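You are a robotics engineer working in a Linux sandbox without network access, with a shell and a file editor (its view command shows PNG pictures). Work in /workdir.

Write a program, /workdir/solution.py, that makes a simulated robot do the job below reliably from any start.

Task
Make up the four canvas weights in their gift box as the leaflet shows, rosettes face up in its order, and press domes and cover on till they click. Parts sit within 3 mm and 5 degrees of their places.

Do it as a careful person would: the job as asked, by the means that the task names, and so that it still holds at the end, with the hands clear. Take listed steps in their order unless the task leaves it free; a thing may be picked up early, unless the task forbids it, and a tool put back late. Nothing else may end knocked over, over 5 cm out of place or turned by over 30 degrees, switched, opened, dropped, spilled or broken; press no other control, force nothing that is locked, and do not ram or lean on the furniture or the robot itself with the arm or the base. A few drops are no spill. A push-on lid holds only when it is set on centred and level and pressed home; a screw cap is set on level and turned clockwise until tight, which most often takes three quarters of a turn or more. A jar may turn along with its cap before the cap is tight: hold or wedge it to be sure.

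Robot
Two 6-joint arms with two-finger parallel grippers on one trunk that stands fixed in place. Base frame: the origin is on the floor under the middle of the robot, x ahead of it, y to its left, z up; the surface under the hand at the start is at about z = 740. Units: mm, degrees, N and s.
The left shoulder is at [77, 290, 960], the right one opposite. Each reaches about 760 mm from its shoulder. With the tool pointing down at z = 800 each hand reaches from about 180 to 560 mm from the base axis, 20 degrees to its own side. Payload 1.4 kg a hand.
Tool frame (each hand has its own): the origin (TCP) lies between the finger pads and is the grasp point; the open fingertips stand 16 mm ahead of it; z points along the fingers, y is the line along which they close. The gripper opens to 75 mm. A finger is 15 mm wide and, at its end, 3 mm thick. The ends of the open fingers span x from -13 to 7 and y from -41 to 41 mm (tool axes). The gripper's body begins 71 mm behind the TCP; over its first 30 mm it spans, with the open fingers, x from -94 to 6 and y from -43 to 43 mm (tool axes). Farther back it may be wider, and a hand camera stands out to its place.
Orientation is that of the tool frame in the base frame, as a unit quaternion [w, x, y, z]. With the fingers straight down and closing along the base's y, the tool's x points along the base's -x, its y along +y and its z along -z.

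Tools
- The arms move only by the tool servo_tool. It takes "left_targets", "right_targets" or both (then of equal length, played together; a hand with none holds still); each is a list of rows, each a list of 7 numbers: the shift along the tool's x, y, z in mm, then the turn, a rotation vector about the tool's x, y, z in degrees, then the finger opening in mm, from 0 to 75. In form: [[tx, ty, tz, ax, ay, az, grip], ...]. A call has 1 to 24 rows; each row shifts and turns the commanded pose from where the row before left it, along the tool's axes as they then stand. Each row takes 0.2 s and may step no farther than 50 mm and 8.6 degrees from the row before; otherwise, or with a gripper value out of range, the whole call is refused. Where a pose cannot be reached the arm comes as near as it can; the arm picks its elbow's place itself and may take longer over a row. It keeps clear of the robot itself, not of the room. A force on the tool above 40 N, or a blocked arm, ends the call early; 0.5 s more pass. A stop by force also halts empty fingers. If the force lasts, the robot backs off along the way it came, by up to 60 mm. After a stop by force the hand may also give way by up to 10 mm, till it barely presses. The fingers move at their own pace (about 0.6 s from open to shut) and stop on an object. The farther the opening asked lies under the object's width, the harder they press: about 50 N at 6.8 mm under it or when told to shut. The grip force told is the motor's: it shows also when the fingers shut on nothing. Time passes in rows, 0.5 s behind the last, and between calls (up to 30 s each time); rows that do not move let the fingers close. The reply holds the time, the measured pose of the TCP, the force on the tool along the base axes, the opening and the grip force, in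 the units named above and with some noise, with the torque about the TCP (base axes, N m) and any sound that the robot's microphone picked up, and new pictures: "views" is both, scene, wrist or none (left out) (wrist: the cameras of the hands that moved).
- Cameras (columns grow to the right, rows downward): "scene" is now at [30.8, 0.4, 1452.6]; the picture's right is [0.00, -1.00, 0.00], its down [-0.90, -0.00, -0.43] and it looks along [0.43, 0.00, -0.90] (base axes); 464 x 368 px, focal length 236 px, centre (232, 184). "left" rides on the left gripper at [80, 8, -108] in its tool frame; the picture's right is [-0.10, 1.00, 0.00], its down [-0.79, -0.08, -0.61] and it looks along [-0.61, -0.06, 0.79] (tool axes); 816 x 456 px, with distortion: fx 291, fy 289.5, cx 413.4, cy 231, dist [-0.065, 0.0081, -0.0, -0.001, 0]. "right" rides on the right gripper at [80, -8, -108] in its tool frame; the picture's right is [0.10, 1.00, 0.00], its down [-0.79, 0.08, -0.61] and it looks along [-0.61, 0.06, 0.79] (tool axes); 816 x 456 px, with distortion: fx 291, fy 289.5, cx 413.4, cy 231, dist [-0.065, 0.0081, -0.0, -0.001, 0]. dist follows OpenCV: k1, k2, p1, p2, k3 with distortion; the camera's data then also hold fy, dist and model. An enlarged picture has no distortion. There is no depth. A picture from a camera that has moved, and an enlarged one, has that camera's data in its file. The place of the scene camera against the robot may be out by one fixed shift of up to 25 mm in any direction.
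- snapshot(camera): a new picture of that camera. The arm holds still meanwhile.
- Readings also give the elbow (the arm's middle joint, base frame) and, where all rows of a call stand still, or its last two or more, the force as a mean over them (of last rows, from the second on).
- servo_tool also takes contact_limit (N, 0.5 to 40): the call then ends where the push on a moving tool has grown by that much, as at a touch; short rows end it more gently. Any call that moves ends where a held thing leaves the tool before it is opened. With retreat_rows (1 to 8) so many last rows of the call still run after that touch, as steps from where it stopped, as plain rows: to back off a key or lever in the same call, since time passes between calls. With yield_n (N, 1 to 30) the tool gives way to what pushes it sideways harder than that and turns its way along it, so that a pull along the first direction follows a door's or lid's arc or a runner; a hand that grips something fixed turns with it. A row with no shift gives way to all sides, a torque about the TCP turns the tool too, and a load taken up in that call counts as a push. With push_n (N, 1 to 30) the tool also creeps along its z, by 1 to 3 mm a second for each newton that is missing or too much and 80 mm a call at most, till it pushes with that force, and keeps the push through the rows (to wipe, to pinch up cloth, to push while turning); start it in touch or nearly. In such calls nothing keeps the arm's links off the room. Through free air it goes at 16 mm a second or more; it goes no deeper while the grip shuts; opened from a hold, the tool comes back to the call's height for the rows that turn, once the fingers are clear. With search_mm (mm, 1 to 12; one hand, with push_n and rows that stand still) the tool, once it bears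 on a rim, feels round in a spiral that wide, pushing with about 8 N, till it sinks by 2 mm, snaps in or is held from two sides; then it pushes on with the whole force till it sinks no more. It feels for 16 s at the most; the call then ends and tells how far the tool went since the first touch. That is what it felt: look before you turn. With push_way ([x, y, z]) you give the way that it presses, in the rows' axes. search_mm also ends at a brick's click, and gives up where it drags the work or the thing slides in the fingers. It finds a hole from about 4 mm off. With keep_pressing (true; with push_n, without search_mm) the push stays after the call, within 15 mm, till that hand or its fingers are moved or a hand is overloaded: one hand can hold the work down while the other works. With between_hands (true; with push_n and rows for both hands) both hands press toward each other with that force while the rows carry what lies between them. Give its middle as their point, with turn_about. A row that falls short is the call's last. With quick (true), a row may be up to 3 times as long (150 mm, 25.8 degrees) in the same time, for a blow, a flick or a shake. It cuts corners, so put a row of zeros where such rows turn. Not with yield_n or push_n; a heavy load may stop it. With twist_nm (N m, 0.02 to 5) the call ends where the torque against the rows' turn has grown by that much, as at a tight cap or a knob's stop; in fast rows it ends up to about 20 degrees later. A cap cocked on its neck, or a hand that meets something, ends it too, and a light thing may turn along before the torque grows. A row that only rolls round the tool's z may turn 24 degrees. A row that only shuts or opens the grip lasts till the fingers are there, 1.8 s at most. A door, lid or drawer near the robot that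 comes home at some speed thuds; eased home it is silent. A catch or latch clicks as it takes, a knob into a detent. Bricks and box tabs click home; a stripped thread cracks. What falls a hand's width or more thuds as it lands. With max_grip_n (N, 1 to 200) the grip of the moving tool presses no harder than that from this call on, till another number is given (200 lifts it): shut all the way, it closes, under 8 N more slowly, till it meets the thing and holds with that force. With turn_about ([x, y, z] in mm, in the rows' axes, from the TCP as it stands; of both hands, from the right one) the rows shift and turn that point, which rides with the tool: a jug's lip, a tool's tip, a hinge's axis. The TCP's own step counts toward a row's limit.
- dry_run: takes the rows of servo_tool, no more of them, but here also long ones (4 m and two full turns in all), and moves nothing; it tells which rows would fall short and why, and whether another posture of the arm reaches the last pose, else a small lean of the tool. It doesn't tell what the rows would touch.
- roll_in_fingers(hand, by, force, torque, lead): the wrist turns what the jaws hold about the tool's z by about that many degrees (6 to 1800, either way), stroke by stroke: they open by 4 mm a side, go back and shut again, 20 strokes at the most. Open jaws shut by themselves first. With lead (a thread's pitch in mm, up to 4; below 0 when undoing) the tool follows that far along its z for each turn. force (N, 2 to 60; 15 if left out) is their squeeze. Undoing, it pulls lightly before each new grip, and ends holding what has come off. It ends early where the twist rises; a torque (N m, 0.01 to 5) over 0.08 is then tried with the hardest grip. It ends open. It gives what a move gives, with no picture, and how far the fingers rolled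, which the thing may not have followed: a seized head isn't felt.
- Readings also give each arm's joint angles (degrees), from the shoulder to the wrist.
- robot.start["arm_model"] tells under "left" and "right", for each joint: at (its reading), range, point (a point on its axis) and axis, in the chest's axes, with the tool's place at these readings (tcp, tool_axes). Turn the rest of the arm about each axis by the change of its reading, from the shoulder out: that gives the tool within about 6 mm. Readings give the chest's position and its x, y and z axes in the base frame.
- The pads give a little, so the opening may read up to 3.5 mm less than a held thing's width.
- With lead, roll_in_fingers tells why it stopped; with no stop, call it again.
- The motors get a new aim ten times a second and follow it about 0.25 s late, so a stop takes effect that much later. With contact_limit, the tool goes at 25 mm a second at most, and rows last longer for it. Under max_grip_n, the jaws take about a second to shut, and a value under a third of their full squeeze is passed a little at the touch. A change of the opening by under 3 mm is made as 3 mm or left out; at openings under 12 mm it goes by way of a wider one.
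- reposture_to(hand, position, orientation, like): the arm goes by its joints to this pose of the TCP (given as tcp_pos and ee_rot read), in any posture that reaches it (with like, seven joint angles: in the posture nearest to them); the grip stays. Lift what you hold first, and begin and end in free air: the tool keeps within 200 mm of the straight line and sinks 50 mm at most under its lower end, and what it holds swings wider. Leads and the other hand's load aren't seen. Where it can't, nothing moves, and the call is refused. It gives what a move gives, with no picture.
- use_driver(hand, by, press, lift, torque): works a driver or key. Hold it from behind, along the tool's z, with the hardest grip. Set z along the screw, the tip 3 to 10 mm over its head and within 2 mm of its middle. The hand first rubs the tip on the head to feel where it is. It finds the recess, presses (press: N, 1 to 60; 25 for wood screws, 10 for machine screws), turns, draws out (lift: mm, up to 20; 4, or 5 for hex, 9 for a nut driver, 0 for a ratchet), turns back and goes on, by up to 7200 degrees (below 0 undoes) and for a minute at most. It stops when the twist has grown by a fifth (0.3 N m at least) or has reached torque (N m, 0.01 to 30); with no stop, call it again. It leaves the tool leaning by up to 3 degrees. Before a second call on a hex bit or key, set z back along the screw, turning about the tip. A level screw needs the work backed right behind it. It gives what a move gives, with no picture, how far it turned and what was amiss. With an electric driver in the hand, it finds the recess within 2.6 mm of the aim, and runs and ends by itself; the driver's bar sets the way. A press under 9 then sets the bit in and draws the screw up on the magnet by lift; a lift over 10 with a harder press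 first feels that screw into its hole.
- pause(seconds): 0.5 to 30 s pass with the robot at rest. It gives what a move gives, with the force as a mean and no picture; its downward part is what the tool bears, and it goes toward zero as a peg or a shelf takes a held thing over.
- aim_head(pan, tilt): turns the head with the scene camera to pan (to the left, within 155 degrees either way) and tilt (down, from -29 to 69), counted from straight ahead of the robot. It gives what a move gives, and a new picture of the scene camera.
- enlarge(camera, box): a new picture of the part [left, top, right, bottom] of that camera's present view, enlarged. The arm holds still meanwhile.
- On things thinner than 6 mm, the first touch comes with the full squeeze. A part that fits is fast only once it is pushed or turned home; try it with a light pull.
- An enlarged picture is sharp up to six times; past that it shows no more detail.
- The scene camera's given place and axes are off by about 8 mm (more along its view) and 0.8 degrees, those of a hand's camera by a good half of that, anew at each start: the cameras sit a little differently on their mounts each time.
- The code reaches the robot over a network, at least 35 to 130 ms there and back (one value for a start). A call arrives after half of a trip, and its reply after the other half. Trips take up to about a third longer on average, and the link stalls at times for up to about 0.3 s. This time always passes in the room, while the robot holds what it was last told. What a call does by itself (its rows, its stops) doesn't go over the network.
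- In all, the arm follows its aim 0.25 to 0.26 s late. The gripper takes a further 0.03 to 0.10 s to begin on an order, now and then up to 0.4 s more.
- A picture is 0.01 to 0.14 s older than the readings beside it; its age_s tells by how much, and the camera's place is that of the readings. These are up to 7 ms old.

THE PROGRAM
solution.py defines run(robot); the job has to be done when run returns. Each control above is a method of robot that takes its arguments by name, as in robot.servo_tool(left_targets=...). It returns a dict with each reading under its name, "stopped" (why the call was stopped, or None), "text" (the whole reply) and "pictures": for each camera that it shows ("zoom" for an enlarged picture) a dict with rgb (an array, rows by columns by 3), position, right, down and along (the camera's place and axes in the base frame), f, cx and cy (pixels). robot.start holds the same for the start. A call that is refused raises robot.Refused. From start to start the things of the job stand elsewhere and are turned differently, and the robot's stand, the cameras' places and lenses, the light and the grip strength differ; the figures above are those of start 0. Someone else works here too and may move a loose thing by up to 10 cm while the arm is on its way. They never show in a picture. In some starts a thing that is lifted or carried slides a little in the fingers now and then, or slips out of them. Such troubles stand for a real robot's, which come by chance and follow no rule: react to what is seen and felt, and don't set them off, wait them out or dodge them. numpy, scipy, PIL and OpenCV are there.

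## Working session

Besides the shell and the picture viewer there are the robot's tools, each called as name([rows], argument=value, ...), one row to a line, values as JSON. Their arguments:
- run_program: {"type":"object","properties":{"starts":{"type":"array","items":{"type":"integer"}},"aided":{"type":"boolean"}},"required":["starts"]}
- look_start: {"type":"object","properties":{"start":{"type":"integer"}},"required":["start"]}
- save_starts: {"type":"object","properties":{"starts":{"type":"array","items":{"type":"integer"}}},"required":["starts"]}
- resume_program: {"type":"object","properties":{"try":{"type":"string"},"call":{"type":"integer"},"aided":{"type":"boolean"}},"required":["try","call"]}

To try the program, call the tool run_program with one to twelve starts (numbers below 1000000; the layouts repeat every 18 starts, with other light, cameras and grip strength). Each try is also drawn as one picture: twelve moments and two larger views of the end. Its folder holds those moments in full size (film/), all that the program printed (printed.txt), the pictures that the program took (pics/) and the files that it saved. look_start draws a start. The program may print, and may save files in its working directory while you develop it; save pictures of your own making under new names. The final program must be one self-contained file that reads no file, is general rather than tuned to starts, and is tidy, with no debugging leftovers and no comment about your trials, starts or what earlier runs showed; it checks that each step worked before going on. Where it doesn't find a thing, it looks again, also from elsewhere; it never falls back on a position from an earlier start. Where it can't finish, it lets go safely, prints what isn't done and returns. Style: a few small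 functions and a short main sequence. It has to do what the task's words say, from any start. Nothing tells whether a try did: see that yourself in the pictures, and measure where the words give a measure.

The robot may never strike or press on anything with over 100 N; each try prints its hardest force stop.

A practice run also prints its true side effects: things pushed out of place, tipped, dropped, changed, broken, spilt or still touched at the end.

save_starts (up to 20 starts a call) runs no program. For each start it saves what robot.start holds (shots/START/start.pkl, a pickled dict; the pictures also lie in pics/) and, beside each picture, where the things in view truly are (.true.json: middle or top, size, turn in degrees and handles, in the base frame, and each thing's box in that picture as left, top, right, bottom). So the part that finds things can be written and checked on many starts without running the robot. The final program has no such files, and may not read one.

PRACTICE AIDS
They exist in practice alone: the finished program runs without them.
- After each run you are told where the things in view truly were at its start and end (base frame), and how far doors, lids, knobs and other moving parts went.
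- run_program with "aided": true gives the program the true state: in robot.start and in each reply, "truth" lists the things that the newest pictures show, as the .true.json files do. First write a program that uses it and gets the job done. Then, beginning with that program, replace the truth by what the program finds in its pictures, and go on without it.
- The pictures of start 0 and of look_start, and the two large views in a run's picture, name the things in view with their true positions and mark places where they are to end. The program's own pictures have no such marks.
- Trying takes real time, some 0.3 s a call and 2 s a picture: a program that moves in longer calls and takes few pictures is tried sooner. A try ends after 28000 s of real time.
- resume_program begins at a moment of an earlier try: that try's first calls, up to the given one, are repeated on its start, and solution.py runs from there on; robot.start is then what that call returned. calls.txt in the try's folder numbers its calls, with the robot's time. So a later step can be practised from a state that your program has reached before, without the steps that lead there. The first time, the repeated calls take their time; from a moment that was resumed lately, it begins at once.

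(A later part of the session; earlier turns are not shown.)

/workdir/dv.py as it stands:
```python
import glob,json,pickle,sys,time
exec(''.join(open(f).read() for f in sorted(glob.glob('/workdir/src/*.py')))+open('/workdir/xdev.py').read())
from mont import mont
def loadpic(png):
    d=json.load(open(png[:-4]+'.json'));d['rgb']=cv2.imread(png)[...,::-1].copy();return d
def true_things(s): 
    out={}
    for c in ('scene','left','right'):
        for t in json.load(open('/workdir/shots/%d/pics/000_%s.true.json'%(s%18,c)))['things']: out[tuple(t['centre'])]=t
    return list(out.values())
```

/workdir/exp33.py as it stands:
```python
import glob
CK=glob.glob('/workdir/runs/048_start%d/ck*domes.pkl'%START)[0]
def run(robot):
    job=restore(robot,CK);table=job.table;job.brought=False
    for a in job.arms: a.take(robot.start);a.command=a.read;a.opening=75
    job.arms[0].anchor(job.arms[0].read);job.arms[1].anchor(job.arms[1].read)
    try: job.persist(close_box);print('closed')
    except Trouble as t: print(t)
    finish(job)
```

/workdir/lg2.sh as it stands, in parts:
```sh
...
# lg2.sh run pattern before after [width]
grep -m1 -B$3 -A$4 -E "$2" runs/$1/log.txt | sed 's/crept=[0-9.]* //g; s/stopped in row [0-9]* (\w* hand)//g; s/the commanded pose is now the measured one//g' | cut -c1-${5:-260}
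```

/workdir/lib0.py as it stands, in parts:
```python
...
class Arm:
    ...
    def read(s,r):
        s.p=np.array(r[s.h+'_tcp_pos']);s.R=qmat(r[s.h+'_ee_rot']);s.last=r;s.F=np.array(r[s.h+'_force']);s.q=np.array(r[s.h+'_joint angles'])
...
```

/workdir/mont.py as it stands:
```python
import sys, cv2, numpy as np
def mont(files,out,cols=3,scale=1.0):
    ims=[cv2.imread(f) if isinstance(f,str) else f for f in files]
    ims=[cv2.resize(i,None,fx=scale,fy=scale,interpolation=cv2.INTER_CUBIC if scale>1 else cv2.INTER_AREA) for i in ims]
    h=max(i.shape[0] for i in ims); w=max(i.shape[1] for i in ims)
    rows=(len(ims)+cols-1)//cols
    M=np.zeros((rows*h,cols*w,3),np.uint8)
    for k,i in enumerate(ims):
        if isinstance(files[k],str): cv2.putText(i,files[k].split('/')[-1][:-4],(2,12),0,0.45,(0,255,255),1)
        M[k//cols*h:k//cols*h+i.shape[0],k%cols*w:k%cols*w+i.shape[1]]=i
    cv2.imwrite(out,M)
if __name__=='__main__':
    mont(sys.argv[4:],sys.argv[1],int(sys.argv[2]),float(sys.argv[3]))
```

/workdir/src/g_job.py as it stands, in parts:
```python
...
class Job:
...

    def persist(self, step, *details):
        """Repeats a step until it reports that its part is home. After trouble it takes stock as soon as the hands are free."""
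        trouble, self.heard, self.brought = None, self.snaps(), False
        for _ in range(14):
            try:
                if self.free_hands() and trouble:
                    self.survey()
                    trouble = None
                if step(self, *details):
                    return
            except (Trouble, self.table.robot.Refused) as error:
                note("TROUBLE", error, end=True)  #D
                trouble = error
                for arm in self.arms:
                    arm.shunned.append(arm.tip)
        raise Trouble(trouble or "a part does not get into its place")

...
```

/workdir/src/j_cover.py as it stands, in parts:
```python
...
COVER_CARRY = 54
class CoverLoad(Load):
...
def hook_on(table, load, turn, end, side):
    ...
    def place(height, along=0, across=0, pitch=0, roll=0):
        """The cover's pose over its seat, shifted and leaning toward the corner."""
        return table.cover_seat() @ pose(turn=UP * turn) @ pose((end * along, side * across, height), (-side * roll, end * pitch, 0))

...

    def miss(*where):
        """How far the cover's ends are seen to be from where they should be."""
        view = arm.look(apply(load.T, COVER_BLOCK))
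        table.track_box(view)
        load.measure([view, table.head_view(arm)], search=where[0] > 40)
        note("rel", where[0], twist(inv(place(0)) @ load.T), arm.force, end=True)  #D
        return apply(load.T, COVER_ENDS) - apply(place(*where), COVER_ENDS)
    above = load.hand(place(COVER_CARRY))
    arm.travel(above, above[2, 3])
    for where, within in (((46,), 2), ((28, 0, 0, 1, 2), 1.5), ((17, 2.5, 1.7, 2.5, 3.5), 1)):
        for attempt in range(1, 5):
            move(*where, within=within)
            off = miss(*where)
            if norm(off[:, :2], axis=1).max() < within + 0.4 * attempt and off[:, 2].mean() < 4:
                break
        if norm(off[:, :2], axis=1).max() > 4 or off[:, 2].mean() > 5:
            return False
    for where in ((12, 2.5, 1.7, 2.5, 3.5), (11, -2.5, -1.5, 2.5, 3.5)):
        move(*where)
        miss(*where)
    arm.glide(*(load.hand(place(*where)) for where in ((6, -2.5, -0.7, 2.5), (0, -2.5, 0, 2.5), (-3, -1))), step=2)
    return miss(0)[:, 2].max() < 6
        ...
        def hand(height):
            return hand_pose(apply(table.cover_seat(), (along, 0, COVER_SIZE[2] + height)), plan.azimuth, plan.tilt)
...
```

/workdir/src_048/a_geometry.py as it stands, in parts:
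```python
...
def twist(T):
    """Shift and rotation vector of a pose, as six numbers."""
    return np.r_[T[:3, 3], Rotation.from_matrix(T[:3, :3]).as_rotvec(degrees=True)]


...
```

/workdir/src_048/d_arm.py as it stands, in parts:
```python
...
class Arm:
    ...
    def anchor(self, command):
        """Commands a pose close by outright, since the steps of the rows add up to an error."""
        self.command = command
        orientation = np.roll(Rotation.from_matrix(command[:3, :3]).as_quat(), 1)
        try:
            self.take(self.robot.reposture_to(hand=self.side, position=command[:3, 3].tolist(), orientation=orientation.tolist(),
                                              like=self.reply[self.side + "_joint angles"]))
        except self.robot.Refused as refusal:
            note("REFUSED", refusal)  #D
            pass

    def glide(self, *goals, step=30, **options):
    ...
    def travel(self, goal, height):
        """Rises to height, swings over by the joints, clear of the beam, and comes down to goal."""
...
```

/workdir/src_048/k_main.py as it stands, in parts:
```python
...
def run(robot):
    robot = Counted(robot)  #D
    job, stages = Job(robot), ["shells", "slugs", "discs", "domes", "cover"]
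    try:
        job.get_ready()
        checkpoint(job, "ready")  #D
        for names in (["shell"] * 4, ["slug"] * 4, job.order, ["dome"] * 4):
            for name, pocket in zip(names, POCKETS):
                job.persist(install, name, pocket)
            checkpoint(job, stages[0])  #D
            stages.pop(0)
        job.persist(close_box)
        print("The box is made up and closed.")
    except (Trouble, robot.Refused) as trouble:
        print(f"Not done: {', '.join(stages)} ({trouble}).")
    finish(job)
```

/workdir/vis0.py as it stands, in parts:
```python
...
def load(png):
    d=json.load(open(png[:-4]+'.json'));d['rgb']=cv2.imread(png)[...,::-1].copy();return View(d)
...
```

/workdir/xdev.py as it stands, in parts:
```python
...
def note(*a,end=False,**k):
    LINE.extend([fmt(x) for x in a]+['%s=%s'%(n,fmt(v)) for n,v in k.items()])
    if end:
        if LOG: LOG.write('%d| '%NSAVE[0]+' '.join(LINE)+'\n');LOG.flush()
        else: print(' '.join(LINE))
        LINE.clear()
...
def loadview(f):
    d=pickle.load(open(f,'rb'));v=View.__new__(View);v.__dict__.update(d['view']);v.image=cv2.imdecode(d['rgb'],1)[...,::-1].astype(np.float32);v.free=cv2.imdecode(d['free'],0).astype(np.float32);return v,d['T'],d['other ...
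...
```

View /tmp/m.jpg

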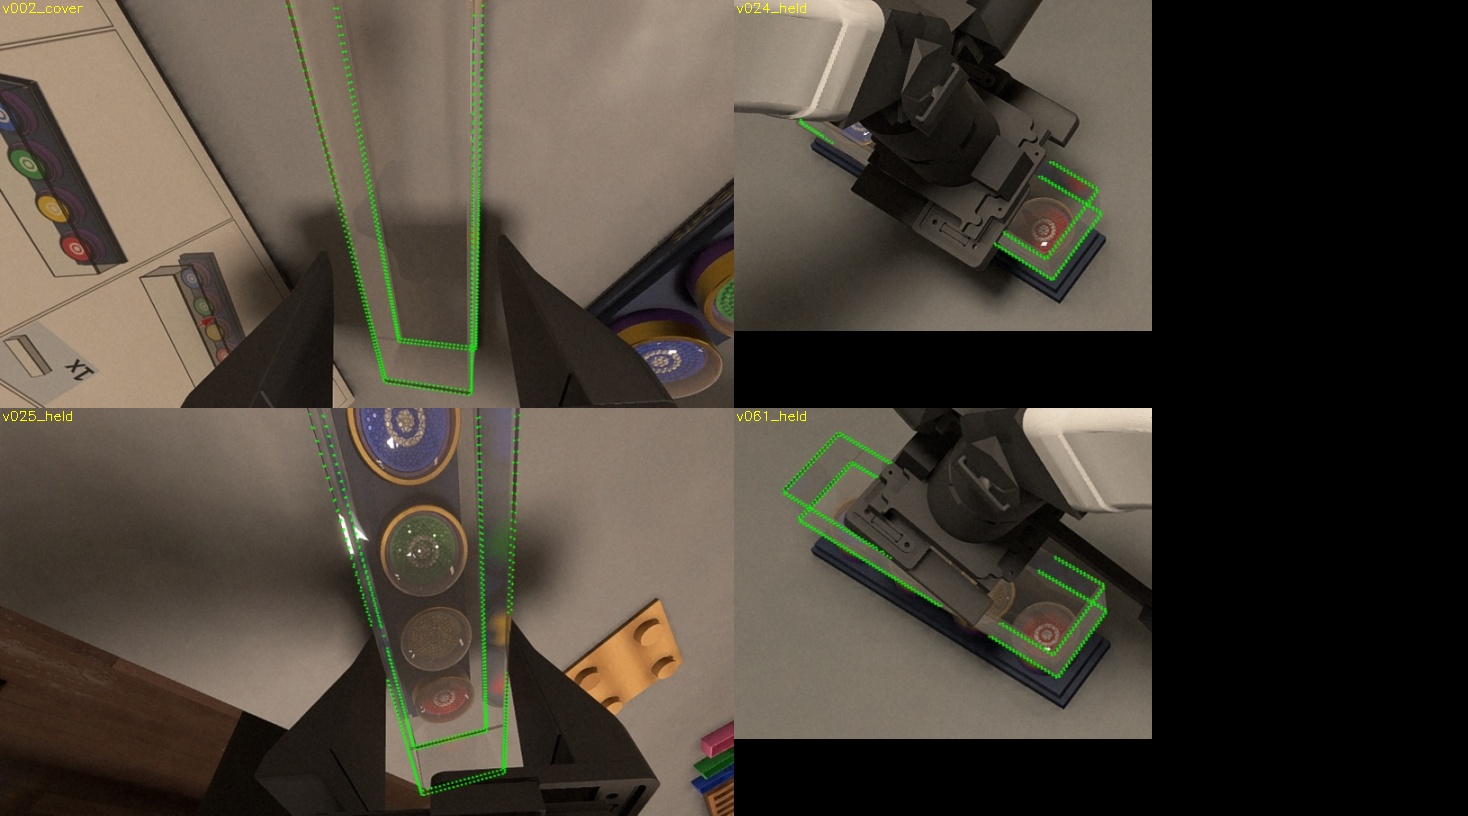

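```bash
cd /workdir && ls shots | tr '\n' ' '; python3 - <<'EOF'
import json,glob
for s in range(18):
    seen={}
    for f in sorted(glob.glob('/workdir/shots/%d/pics/*.true.json'%s)):
        for t in json.load(open(f))['things']:
            if 'cover' in t['name']: seen[tuple(t['centre'])]=(t['yaw'],t.get('tilt'),t['size'],t['foot_top_z'])
    print(s,seen)
EOF
grep -n -E "cover|TROUBLE|stopped|heard" runs/048_start71/log.txt | sed 's/crept=[0-9.]* //g' | cut -c1-220 | head -14; grep -o "co[0-9-]*,[0-9-]*" runs/048_start71/log.txt | uniq | tr '\n' ' '; ls runs | grep -E "start(17|35|53|71)$"
```

```text
0 1 10 11 12 13 14 15 16 17 2 3 4 5 6 7 8 9 0 {}
1 {}
2 {}
3 {}
4 {}
5 {}
6 {}
7 {}
8 {}
9 {}
10 {}
11 {}
12 {}
13 {}
14 {}
15 {}
16 {}
17 {}
83:92| 8 10.50 11 14.50 14 18.00 heard=snap 17 21.30 [-2.9 -3.1 -4.1]
91:99| 8 11.30 11 14.70 heard=snap 14 18.10 [-0.9 -1.1 -2.3]
97:104| 8 10.90 11 14.30 14 17.00 heard=snap 17 22.00 [-3.2 0.7 -1.8]
108:114| 8 12.60 11 15.60 heard=snap 14 18.20 [-3.2 2.2 -1.6]
109:114| == cover left 7.06 [0.0 -1.4 21.7 -0.0 178.7 -21.9]
114:117| stopped=stopped in row 13 (left hand): the held thing left the tool; the commanded pose is now the measured one stopped in row 13 (left h=the held thing left the tool; the commanded pose is now the measured one 
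122:120| == cover left 5.32 [0.0 0.9 22.4 0.0 179.7 11.0]
149:167| TROUBLE the cover does not go down on the box
157:170| == cover left 4.32 [0.0 0.9 22.4 0.0 179.7 11.0]
184:217| TROUBLE the cover does not go down on the box
192:220| == cover left 4.35 [0.0 0.9 22.4 0.0 179.7 11.0]
217:263| TROUBLE the cover does not go down on the box
225:266| == cover left 4.64 [0.0 0.9 22.4 0.0 179.7 11.0]
252:313| TROUBLE the cover does not go down on the box
co586,114 co554,72 co542,72 co540,70 co540,64 co540,60 co540,50 co530,36 017_start35
039_start53
048_start71
057_start71
```

```bash
cd /workdir && tail -n2 runs/017_start35/printed.txt runs/039_start53/printed.txt | cut -c1-200; grep -E "== cover|TROUBLE" runs/039_start53/log.txt | cut -c1-150 | tail -5; ls runs/057_start71/film runs/057_start71/pics | head -40; sed 's/crept=[0-9.]* //g; s/held=\[[^]]*\] //' runs/057_start71/log.txt | grep -E "== cover|TROUBLE|map|stopped" | cut -c1-170
```

```text
==> runs/017_start35/printed.txt <==

==> runs/039_start53/printed.txt <==
The box is made up and closed.
12| crept=0.13 loc=[8.2 -3.1 -1.9] z=-1.94 sup=0.24 looks=0.00 TROUBLE the shell part is not where it was
116| == cover left 7.07 [0.0 -1.4 21.7 -0.0 178.7 -21.9]
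runs/057_start71/film:
00_0s.png
01_108s.png
02_172s.png
03_338s.png
04_517s.png
05_877s.png
06_1081s.png
07_1479s.png
08_1824s.png
09_2492s.png
10_2913s.png
11_3286s.png

runs/057_start71/pics:
1000_zoom.json
1000_zoom.png
1001_zoom.json
1001_zoom.png
1012_zoom.json
1012_zoom.png
1013_zoom.json
1013_zoom.png
1024_zoom.json
1024_zoom.png
1025_zoom.json
1025_zoom.png
1037_zoom.json
1037_zoom.png
1038_zoom.json
1038_zoom.png
1048_zoom.json
1048_zoom.png
1049_zoom.json
1049_zoom.png
1050_zoom.json
1050_zoom.png
1051_zoom.json
1051_zoom.png
1052_zoom.json
0| == cover left 7.06 [0.0 -1.4 21.7 -0.0 178.7 -21.9]
3| stopped=stopped in row 13 (left hand): the held thing left the tool; the commanded pose is now the measured one stopped in row 13 (left h=the held thing left the tool;
3| BOX=[1.0 1.2 -1.7] head=0.85 by=[1.8 -0.0 0.9] map co572,70
3| == cover left 7.24 [0.0 1.4 21.7 0.0 178.7 21.9]
52| TROUBLE the cover does not go down on the box
52| BOX=[-0.4 -1.3 -0.6] head=0.86 by=[-1.1 -0.3 0.6] map co572,64
52| == cover right 7.84 [-40.0 0.0 22.9 0.0 150.0 0.0]
97| TROUBLE the cover does not go down on the box
97| BOX=[2.0 -2.0 0.2] head=0.80 by=[-1.3 -2.2 -0.1] map co572,68
97| == cover left 7.25 [0.0 1.4 21.7 0.0 178.7 21.9]
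144| TROUBLE the cover does not go down on the box
144| stopped=stopped in row 1 (left hand): the force on the tool passed its limit at 40 N (the readings are from after the stop); the commanded pose is now the mea stoppe
144| == cover left 6.88 [0.0 1.4 21.7 0.0 178.7 21.9]
205| TROUBLE the cover does not go down on the box
205| BOX=[-1.0 -0.9 -0.1] head=0.81 by=[-1.7 0.6 0.2] map co552,66
205| == cover right 6.92 [-20.0 -0.9 22.4 -2.5 149.8 -9.2]
250| TROUBLE the cover does not go down on the box
250| BOX=[2.6 -1.4 -1.1] head=0.80 by=[-0.6 -2.6 -0.1] map co550,64
250| == cover left 6.82 [0.0 -0.9 22.4 -0.9 169.7 -10.4]
299| TROUBLE the cover does not go down on the box
299| BOX=[1.8 2.4 -2.8] head=0.81 by=[-1.3 0.7 -0.0] map co542,72
299| == cover left 5.10 [0.0 0.9 22.4 0.9 -169.7 -10.4]
346| TROUBLE the cover does not go down on the box
```

View /workdir/runs/057_start71/film.png

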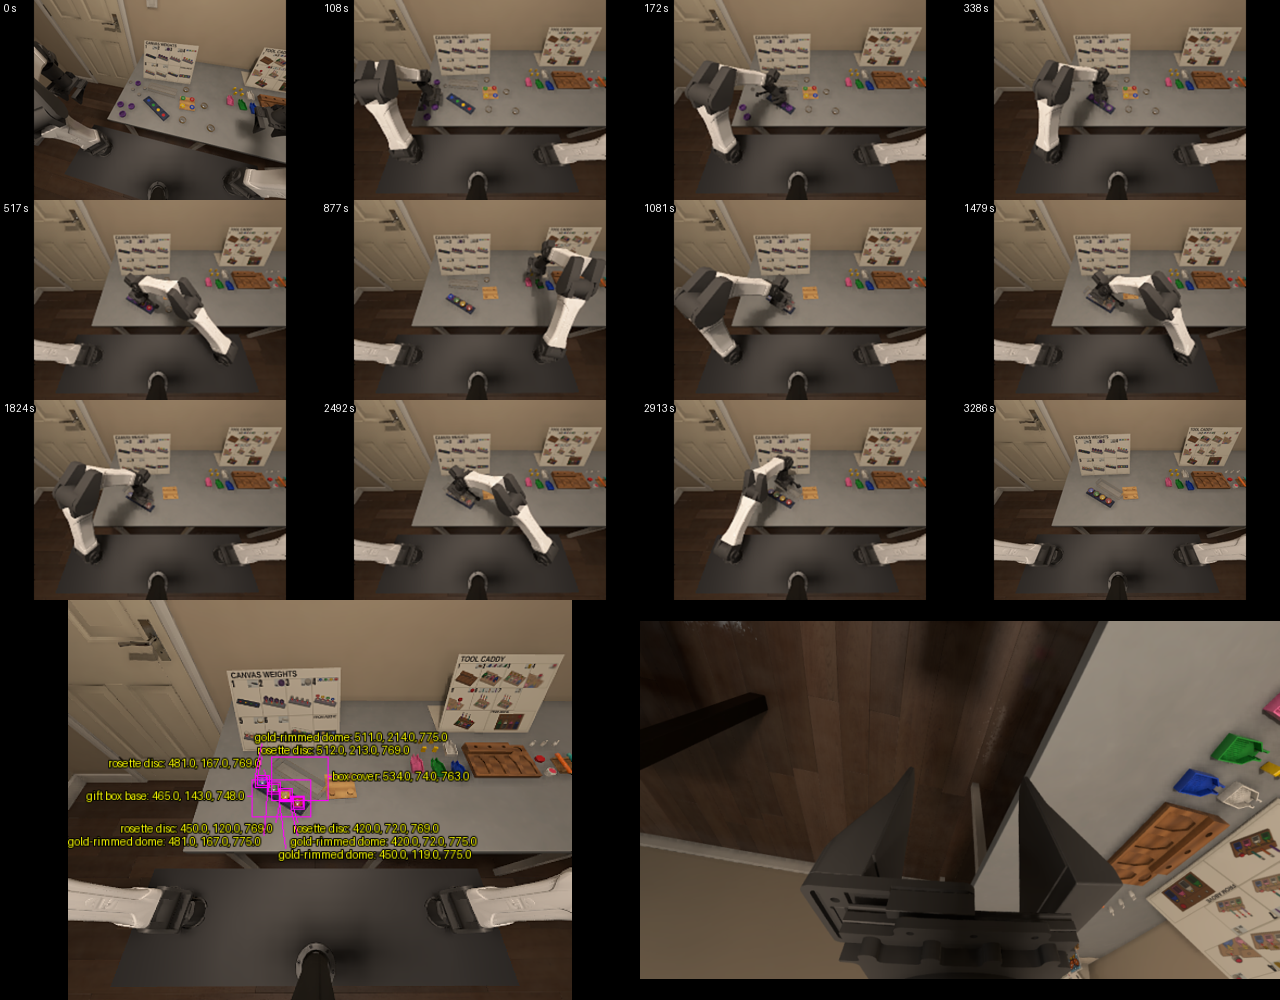

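```bash
cd /workdir && python3 - <<'EOF'
from dv import *
ims=[]
for k in (1,2,4,5):
    f=glob.glob('runs/057_start71/v%03d_cover.pkl'%k)[0]
    v,T,_=loadview(f);ims.append(np.ascontiguousarray((v.image[...,::-1]*1.3).clip(0,255).astype(np.uint8)))
    print(k,twist(T[0]))
mont(ims,'/tmp/m.jpg',2,1.0)
EOF
grep -n -B6 -A3 -m1 "held thing" runs/057_start71/trace.txt | cut -c1-200
```

```text
1 [589.5 112.4 740.1   0.1  -0.1  83.8]
2 [589.5 111.4 741.3  -0.4  -0.5  83.9]
4 [ 569.8   63.4  741.2    0.3   -0.7 -125.6]
5 [ 570.3   64.   742.1    0.1   -0.5 -125.6]
10-770 v1 l rows2 g75 [573.4, 124.9, 800.6] F[0.8, -0.2, 1.3] w74.8 gf0 q[15.3, 58.3, 0.0, 59.6, 51.6, 93.3, 100.1] 
11-771 v1 l rows2 g75 [571.8, 125.0, 798.7] F[1.4, -0.7, 0.7] w74.8 gf0 q[15.2, 58.2, 0.0, 60.0, 51.4, 92.9, 100.1] 
12-773 v2 l rows4 g75 [577.8, 122.2, 771.9] F[-3.5, 1.2, 0.2] w74.8 gf0 q[15.6, 62.5, 0.0, 57.9, 49.4, 93.8, 100.4] 
13-775 v3 l rows1 g-1 [578.0, 122.5, 772.3] F[-1.0, -0.3, 0.2] w74.8 gf0 q[15.5, 62.5, 0.0, 58.0, 49.3, 93.7, 100.4] 
14-776 v3 l rows1 g0 [578.0, 122.6, 772.1] F[0.2, -0.2, -0.8] w63.4 gf16 q[15.5, 62.4, 0.0, 58.0, 49.3, 93.7, 100.4] 
15-777 v3 l rows3 g0 [575.5, 123.9, 781.2] F[0.9, -0.3, -1.4] w63.4 gf16 q[15.4, 61.6, 0.0, 57.5, 51.3, 93.6, 100.4] 
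16:778 v3 l rows13 g0 [410.7, 139.8, 833.3] F[-0.6, -0.1, 0.1] w40.7 gf0 q[17.6, 25.7, 0.0, 108.3, 36.1, 88.6, 75.5] {'stopped': 'stopped in row 13 (left hand): the held thing left the tool; the comma
17-779 v3 l rows1 g-1 [410.6, 139.5, 833.3] F[-0.1, 0.6, 0.3] w30.8 gf0 q[17.6, 25.7, 0.0, 108.3, 36.1, 88.6, 75.6] 
18-780 v3 l rows1 g41 [410.8, 140.1, 833.3] F[-0.6, -0.6, -0.1] w40.8 gf0 q[17.6, 25.7, 0.0, 108.3, 36.1, 88.6, 75.5] 
19-781 v3 l rows4 g41 [403.5, 143.5, 862.7] F[-0.2, -0.5, -1.6] w40.8 gf0 q[17.3, 21.3, 0.0, 107.1, 41.8, 88.5, 75.2] 
```

View /tmp/m.jpg

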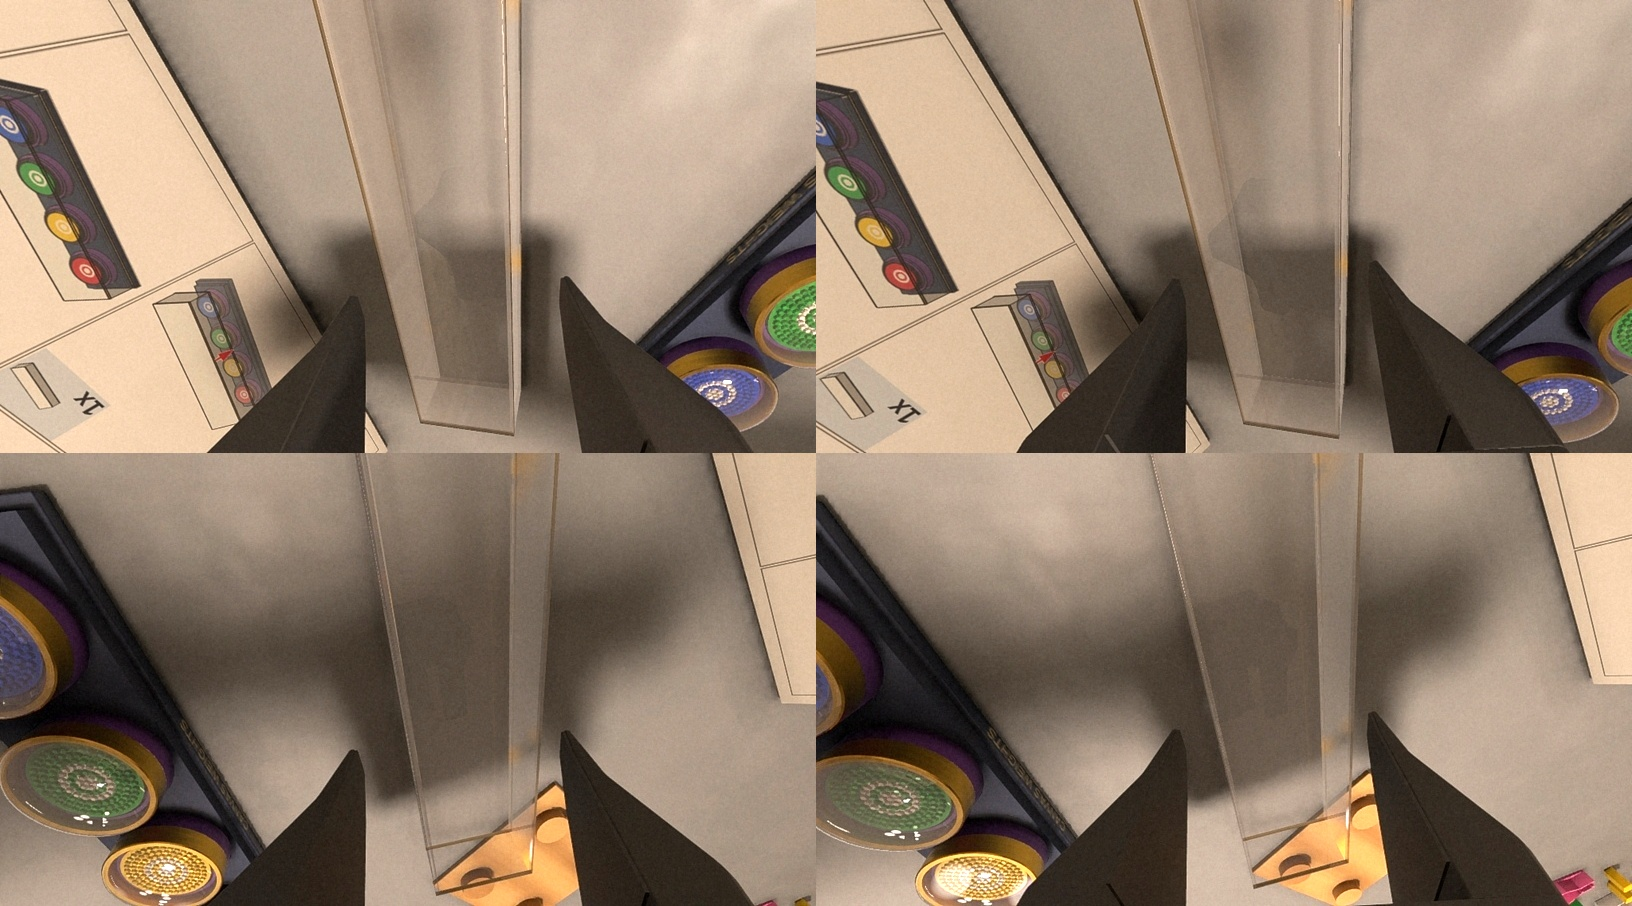

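```bash
cd /workdir && grep -n -B9 -A4 -m1 "passed its limit" runs/057_start71/trace.txt | cut -c1-170; sed 's/crept=[0-9.]* //g' runs/057_start71/log.txt | grep -E "^14[2-4]\|" | cut -c1-420
```

```text
548-1481 v144 l rows6 g0 [538.5, 78.2, 777.0] F[3.5, -1.5, 3.3] w59.5 gf18 q[29.4, 77.5, 0.0, 26.2, 78.1, 89.2, -94.1] 
549-1482 v144 l rows5 g0 [533.9, 81.0, 774.1] F[-1.4, -1.0, 16.6] w59.4 gf18 q[29.6, 82.4, 0.0, 16.9, 84.5, 89.8, -94.2] 
550-1483 v144 l rows5 g0 [538.8, 78.4, 775.1] F[1.6, -3.4, 5.2] w59.4 gf18 q[29.4, 76.9, 0.0, 27.7, 77.0, 89.5, -94.3] 
551-1484 v144 l rows5 g0 [539.1, 78.2, 775.5] F[-2.0, -0.9, 2.3] w59.4 gf18 q[29.4, 77.7, 0.0, 26.0, 77.9, 89.4, -94.0] 
552-1485 v144 l rows5 g0 [539.0, 77.4, 775.7] F[1.6, -1.7, 2.7] w59.4 gf18 q[29.5, 77.5, 0.0, 26.5, 77.6, 89.3, -94.1] 
553-1486 v144 l rows5 g0 [539.8, 78.0, 775.0] F[2.0, -2.2, 2.9] w59.4 gf18 q[29.3, 76.7, 0.0, 28.0, 76.5, 89.2, -94.2] 
554-1487 v144 l rows5 g0 [538.5, 75.5, 775.5] F[3.2, -0.9, 2.9] w59.4 gf18 q[29.7, 77.1, 0.0, 27.1, 77.1, 89.2, -94.1] 
555-1488 v144 l rows5 g0 [545.1, 74.4, 775.7] F[2.0, -3.0, 1.2] w59.4 gf18 q[29.3, 77.6, 0.0, 26.1, 76.2, 88.7, -94.4] 
556-1489 v144 l rows5 g0 [540.3, 74.0, 775.1] F[0.9, -0.2, 8.9] w59.4 gf18 q[29.6, 83.0, 0.0, 15.4, 83.3, 89.1, -94.3] 
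557:1490 v144 l rows1 g69 [536.4, 76.8, 764.1] F[1.6, -1.6, 1.9] w69.3 gf0 q[29.7, 83.5, 0.0, 16.9, 82.6, 89.5, -94.2] {'stopped': 'stopped in row 1 (left hand): the forc
558-1491 v144 l rows4 g69 [539.7, 77.9, 802.3] F[-1.8, 0.4, -0.4] w69.4 gf0 q[29.5, 78.2, 0.0, 18.9, 84.3, 89.6, -94.9] 
559-1492 v144 l rows24 g69 [363.1, 541.7, 943.6] F[2.3, 2.9, -0.3] w69.4 gf0 q[-35.3, 34.1, 0.0, 68.2, 77.7, 87.6, -40.9] 
560-1493 v144 l rows17 g69 [99.3, 552.0, 958.2] F[0.9, 2.1, 1.0] w69.4 gf0 q[-82.4, 10.6, 0.0, 99.0, 75.4, 87.7, -1.7] 
561-1494 v144 l rows1 g-1 [93.6, 548.5, 978.0] F[-0.9, 0.0, -1.5] w69.4 gf0 q[-81.3, 8.8, 0.0, 96.5, 79.0, 91.7, 0.5] 
142| box=0.61 moved=[0.3 -0.4 -0.5] head=0.70 by=[0.2 -0.3 0.0] held=[0.3 -0.2 0.4 -0.2 0.3 0.1] sup=0.73 rel 28 [0.6 -2.0 36.6 -1.8 -0.4 0.3] [-3.4 0.9 2.9]
144| box=0.61 moved=[0.4 0.1 0.4] head=0.72 by=[0.3 -0.4 -0.0] held=[-0.1 0.0 0.2 0.0 0.2 0.1] sup=0.70 rel 28 [0.4 -1.8 36.5 -1.7 -0.4 0.2] [-2.9 1.0 3.0]
144| TROUBLE the cover does not go down on the box
144| stopped=stopped in row 1 (left hand): the force on the tool passed its limit at 40 N (the readings are from after the stop); the commanded pose is now the mea stopped in row 1 (left ha=the force on the tool passed its limit at 40 N (the readings are from after the stop); the commanded pose is now the measured one BOX=[-0.7 -0.9 -1.0] head=0.85 by=[-1.8 0.4 0.6] map co558,68
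144| == cover left 6.88 [0.0 1.4 21.7 0.0 178.7 21.9]
144| head=0.85 by=[-1.8 0.3 0.6] sup=0.78
```

```bash
cd /workdir && python3 - <<'EOF'
def sub(f,a,b):
    s=open(f).read();assert s.count(a)==1,(f,a,s.count(a));open(f,'w').write(s.replace(a,b))
sub('src/j_cover.py',"< within + 0.4 * attempt and off[:, 2].mean() < 4:","< within + 0.4 * attempt:")
sub('src/g_job.py',"def persist(self, step, *details):","def persist(self, rounds, step, *details):")
sub('src/g_job.py',"for _ in range(14):","for _ in range(rounds):")
sub('src/k_main.py',"job.persist(install, name, pocket)","job.persist(14, install, name, pocket)")
sub('src/k_main.py',"job.persist(close_box)","job.persist(9, close_box)")
sub('src/j_cover.py',"    above = load.hand(place(COVER_CARRY))\n    arm.travel(above, above[2, 3])\n    for where, within","    above = load.hand(place(COVER_CARRY))\n    arm.travel(above, above[2, 3])\n    for where, within")
sub('src/d_arm.py',"""        except self.robot.Refused as refusal:
            note("REFUSED", refusal)  #D
            pass
""","""        except self.robot.Refused:
            note("REFUSED")  #D
            pass
""")
EOF
sed -i 's/job.persist(close_box)/job.persist(9,close_box)/' exp33.py; grep -n "brought" src/*.py; ./build.sh xdev.py
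```

```text
src/g_job.py:103:        self.order = self.load = self.heard = self.brought = None
src/g_job.py:196:        trouble, self.heard, self.brought = None, self.snaps(), False
src/i_round.py:9:        if (job.brought or table.missing(name)) and confirm(job, name, pocket):
src/i_round.py:70:    job.brought = True
src/i_round.py:88:    """Puts the carried part on a bare place from which it can be brought to goal."""
src/j_cover.py:45:    """(cost, turn) of the easier way round in which the cover, held by this grip, is brought down to goal."""
```

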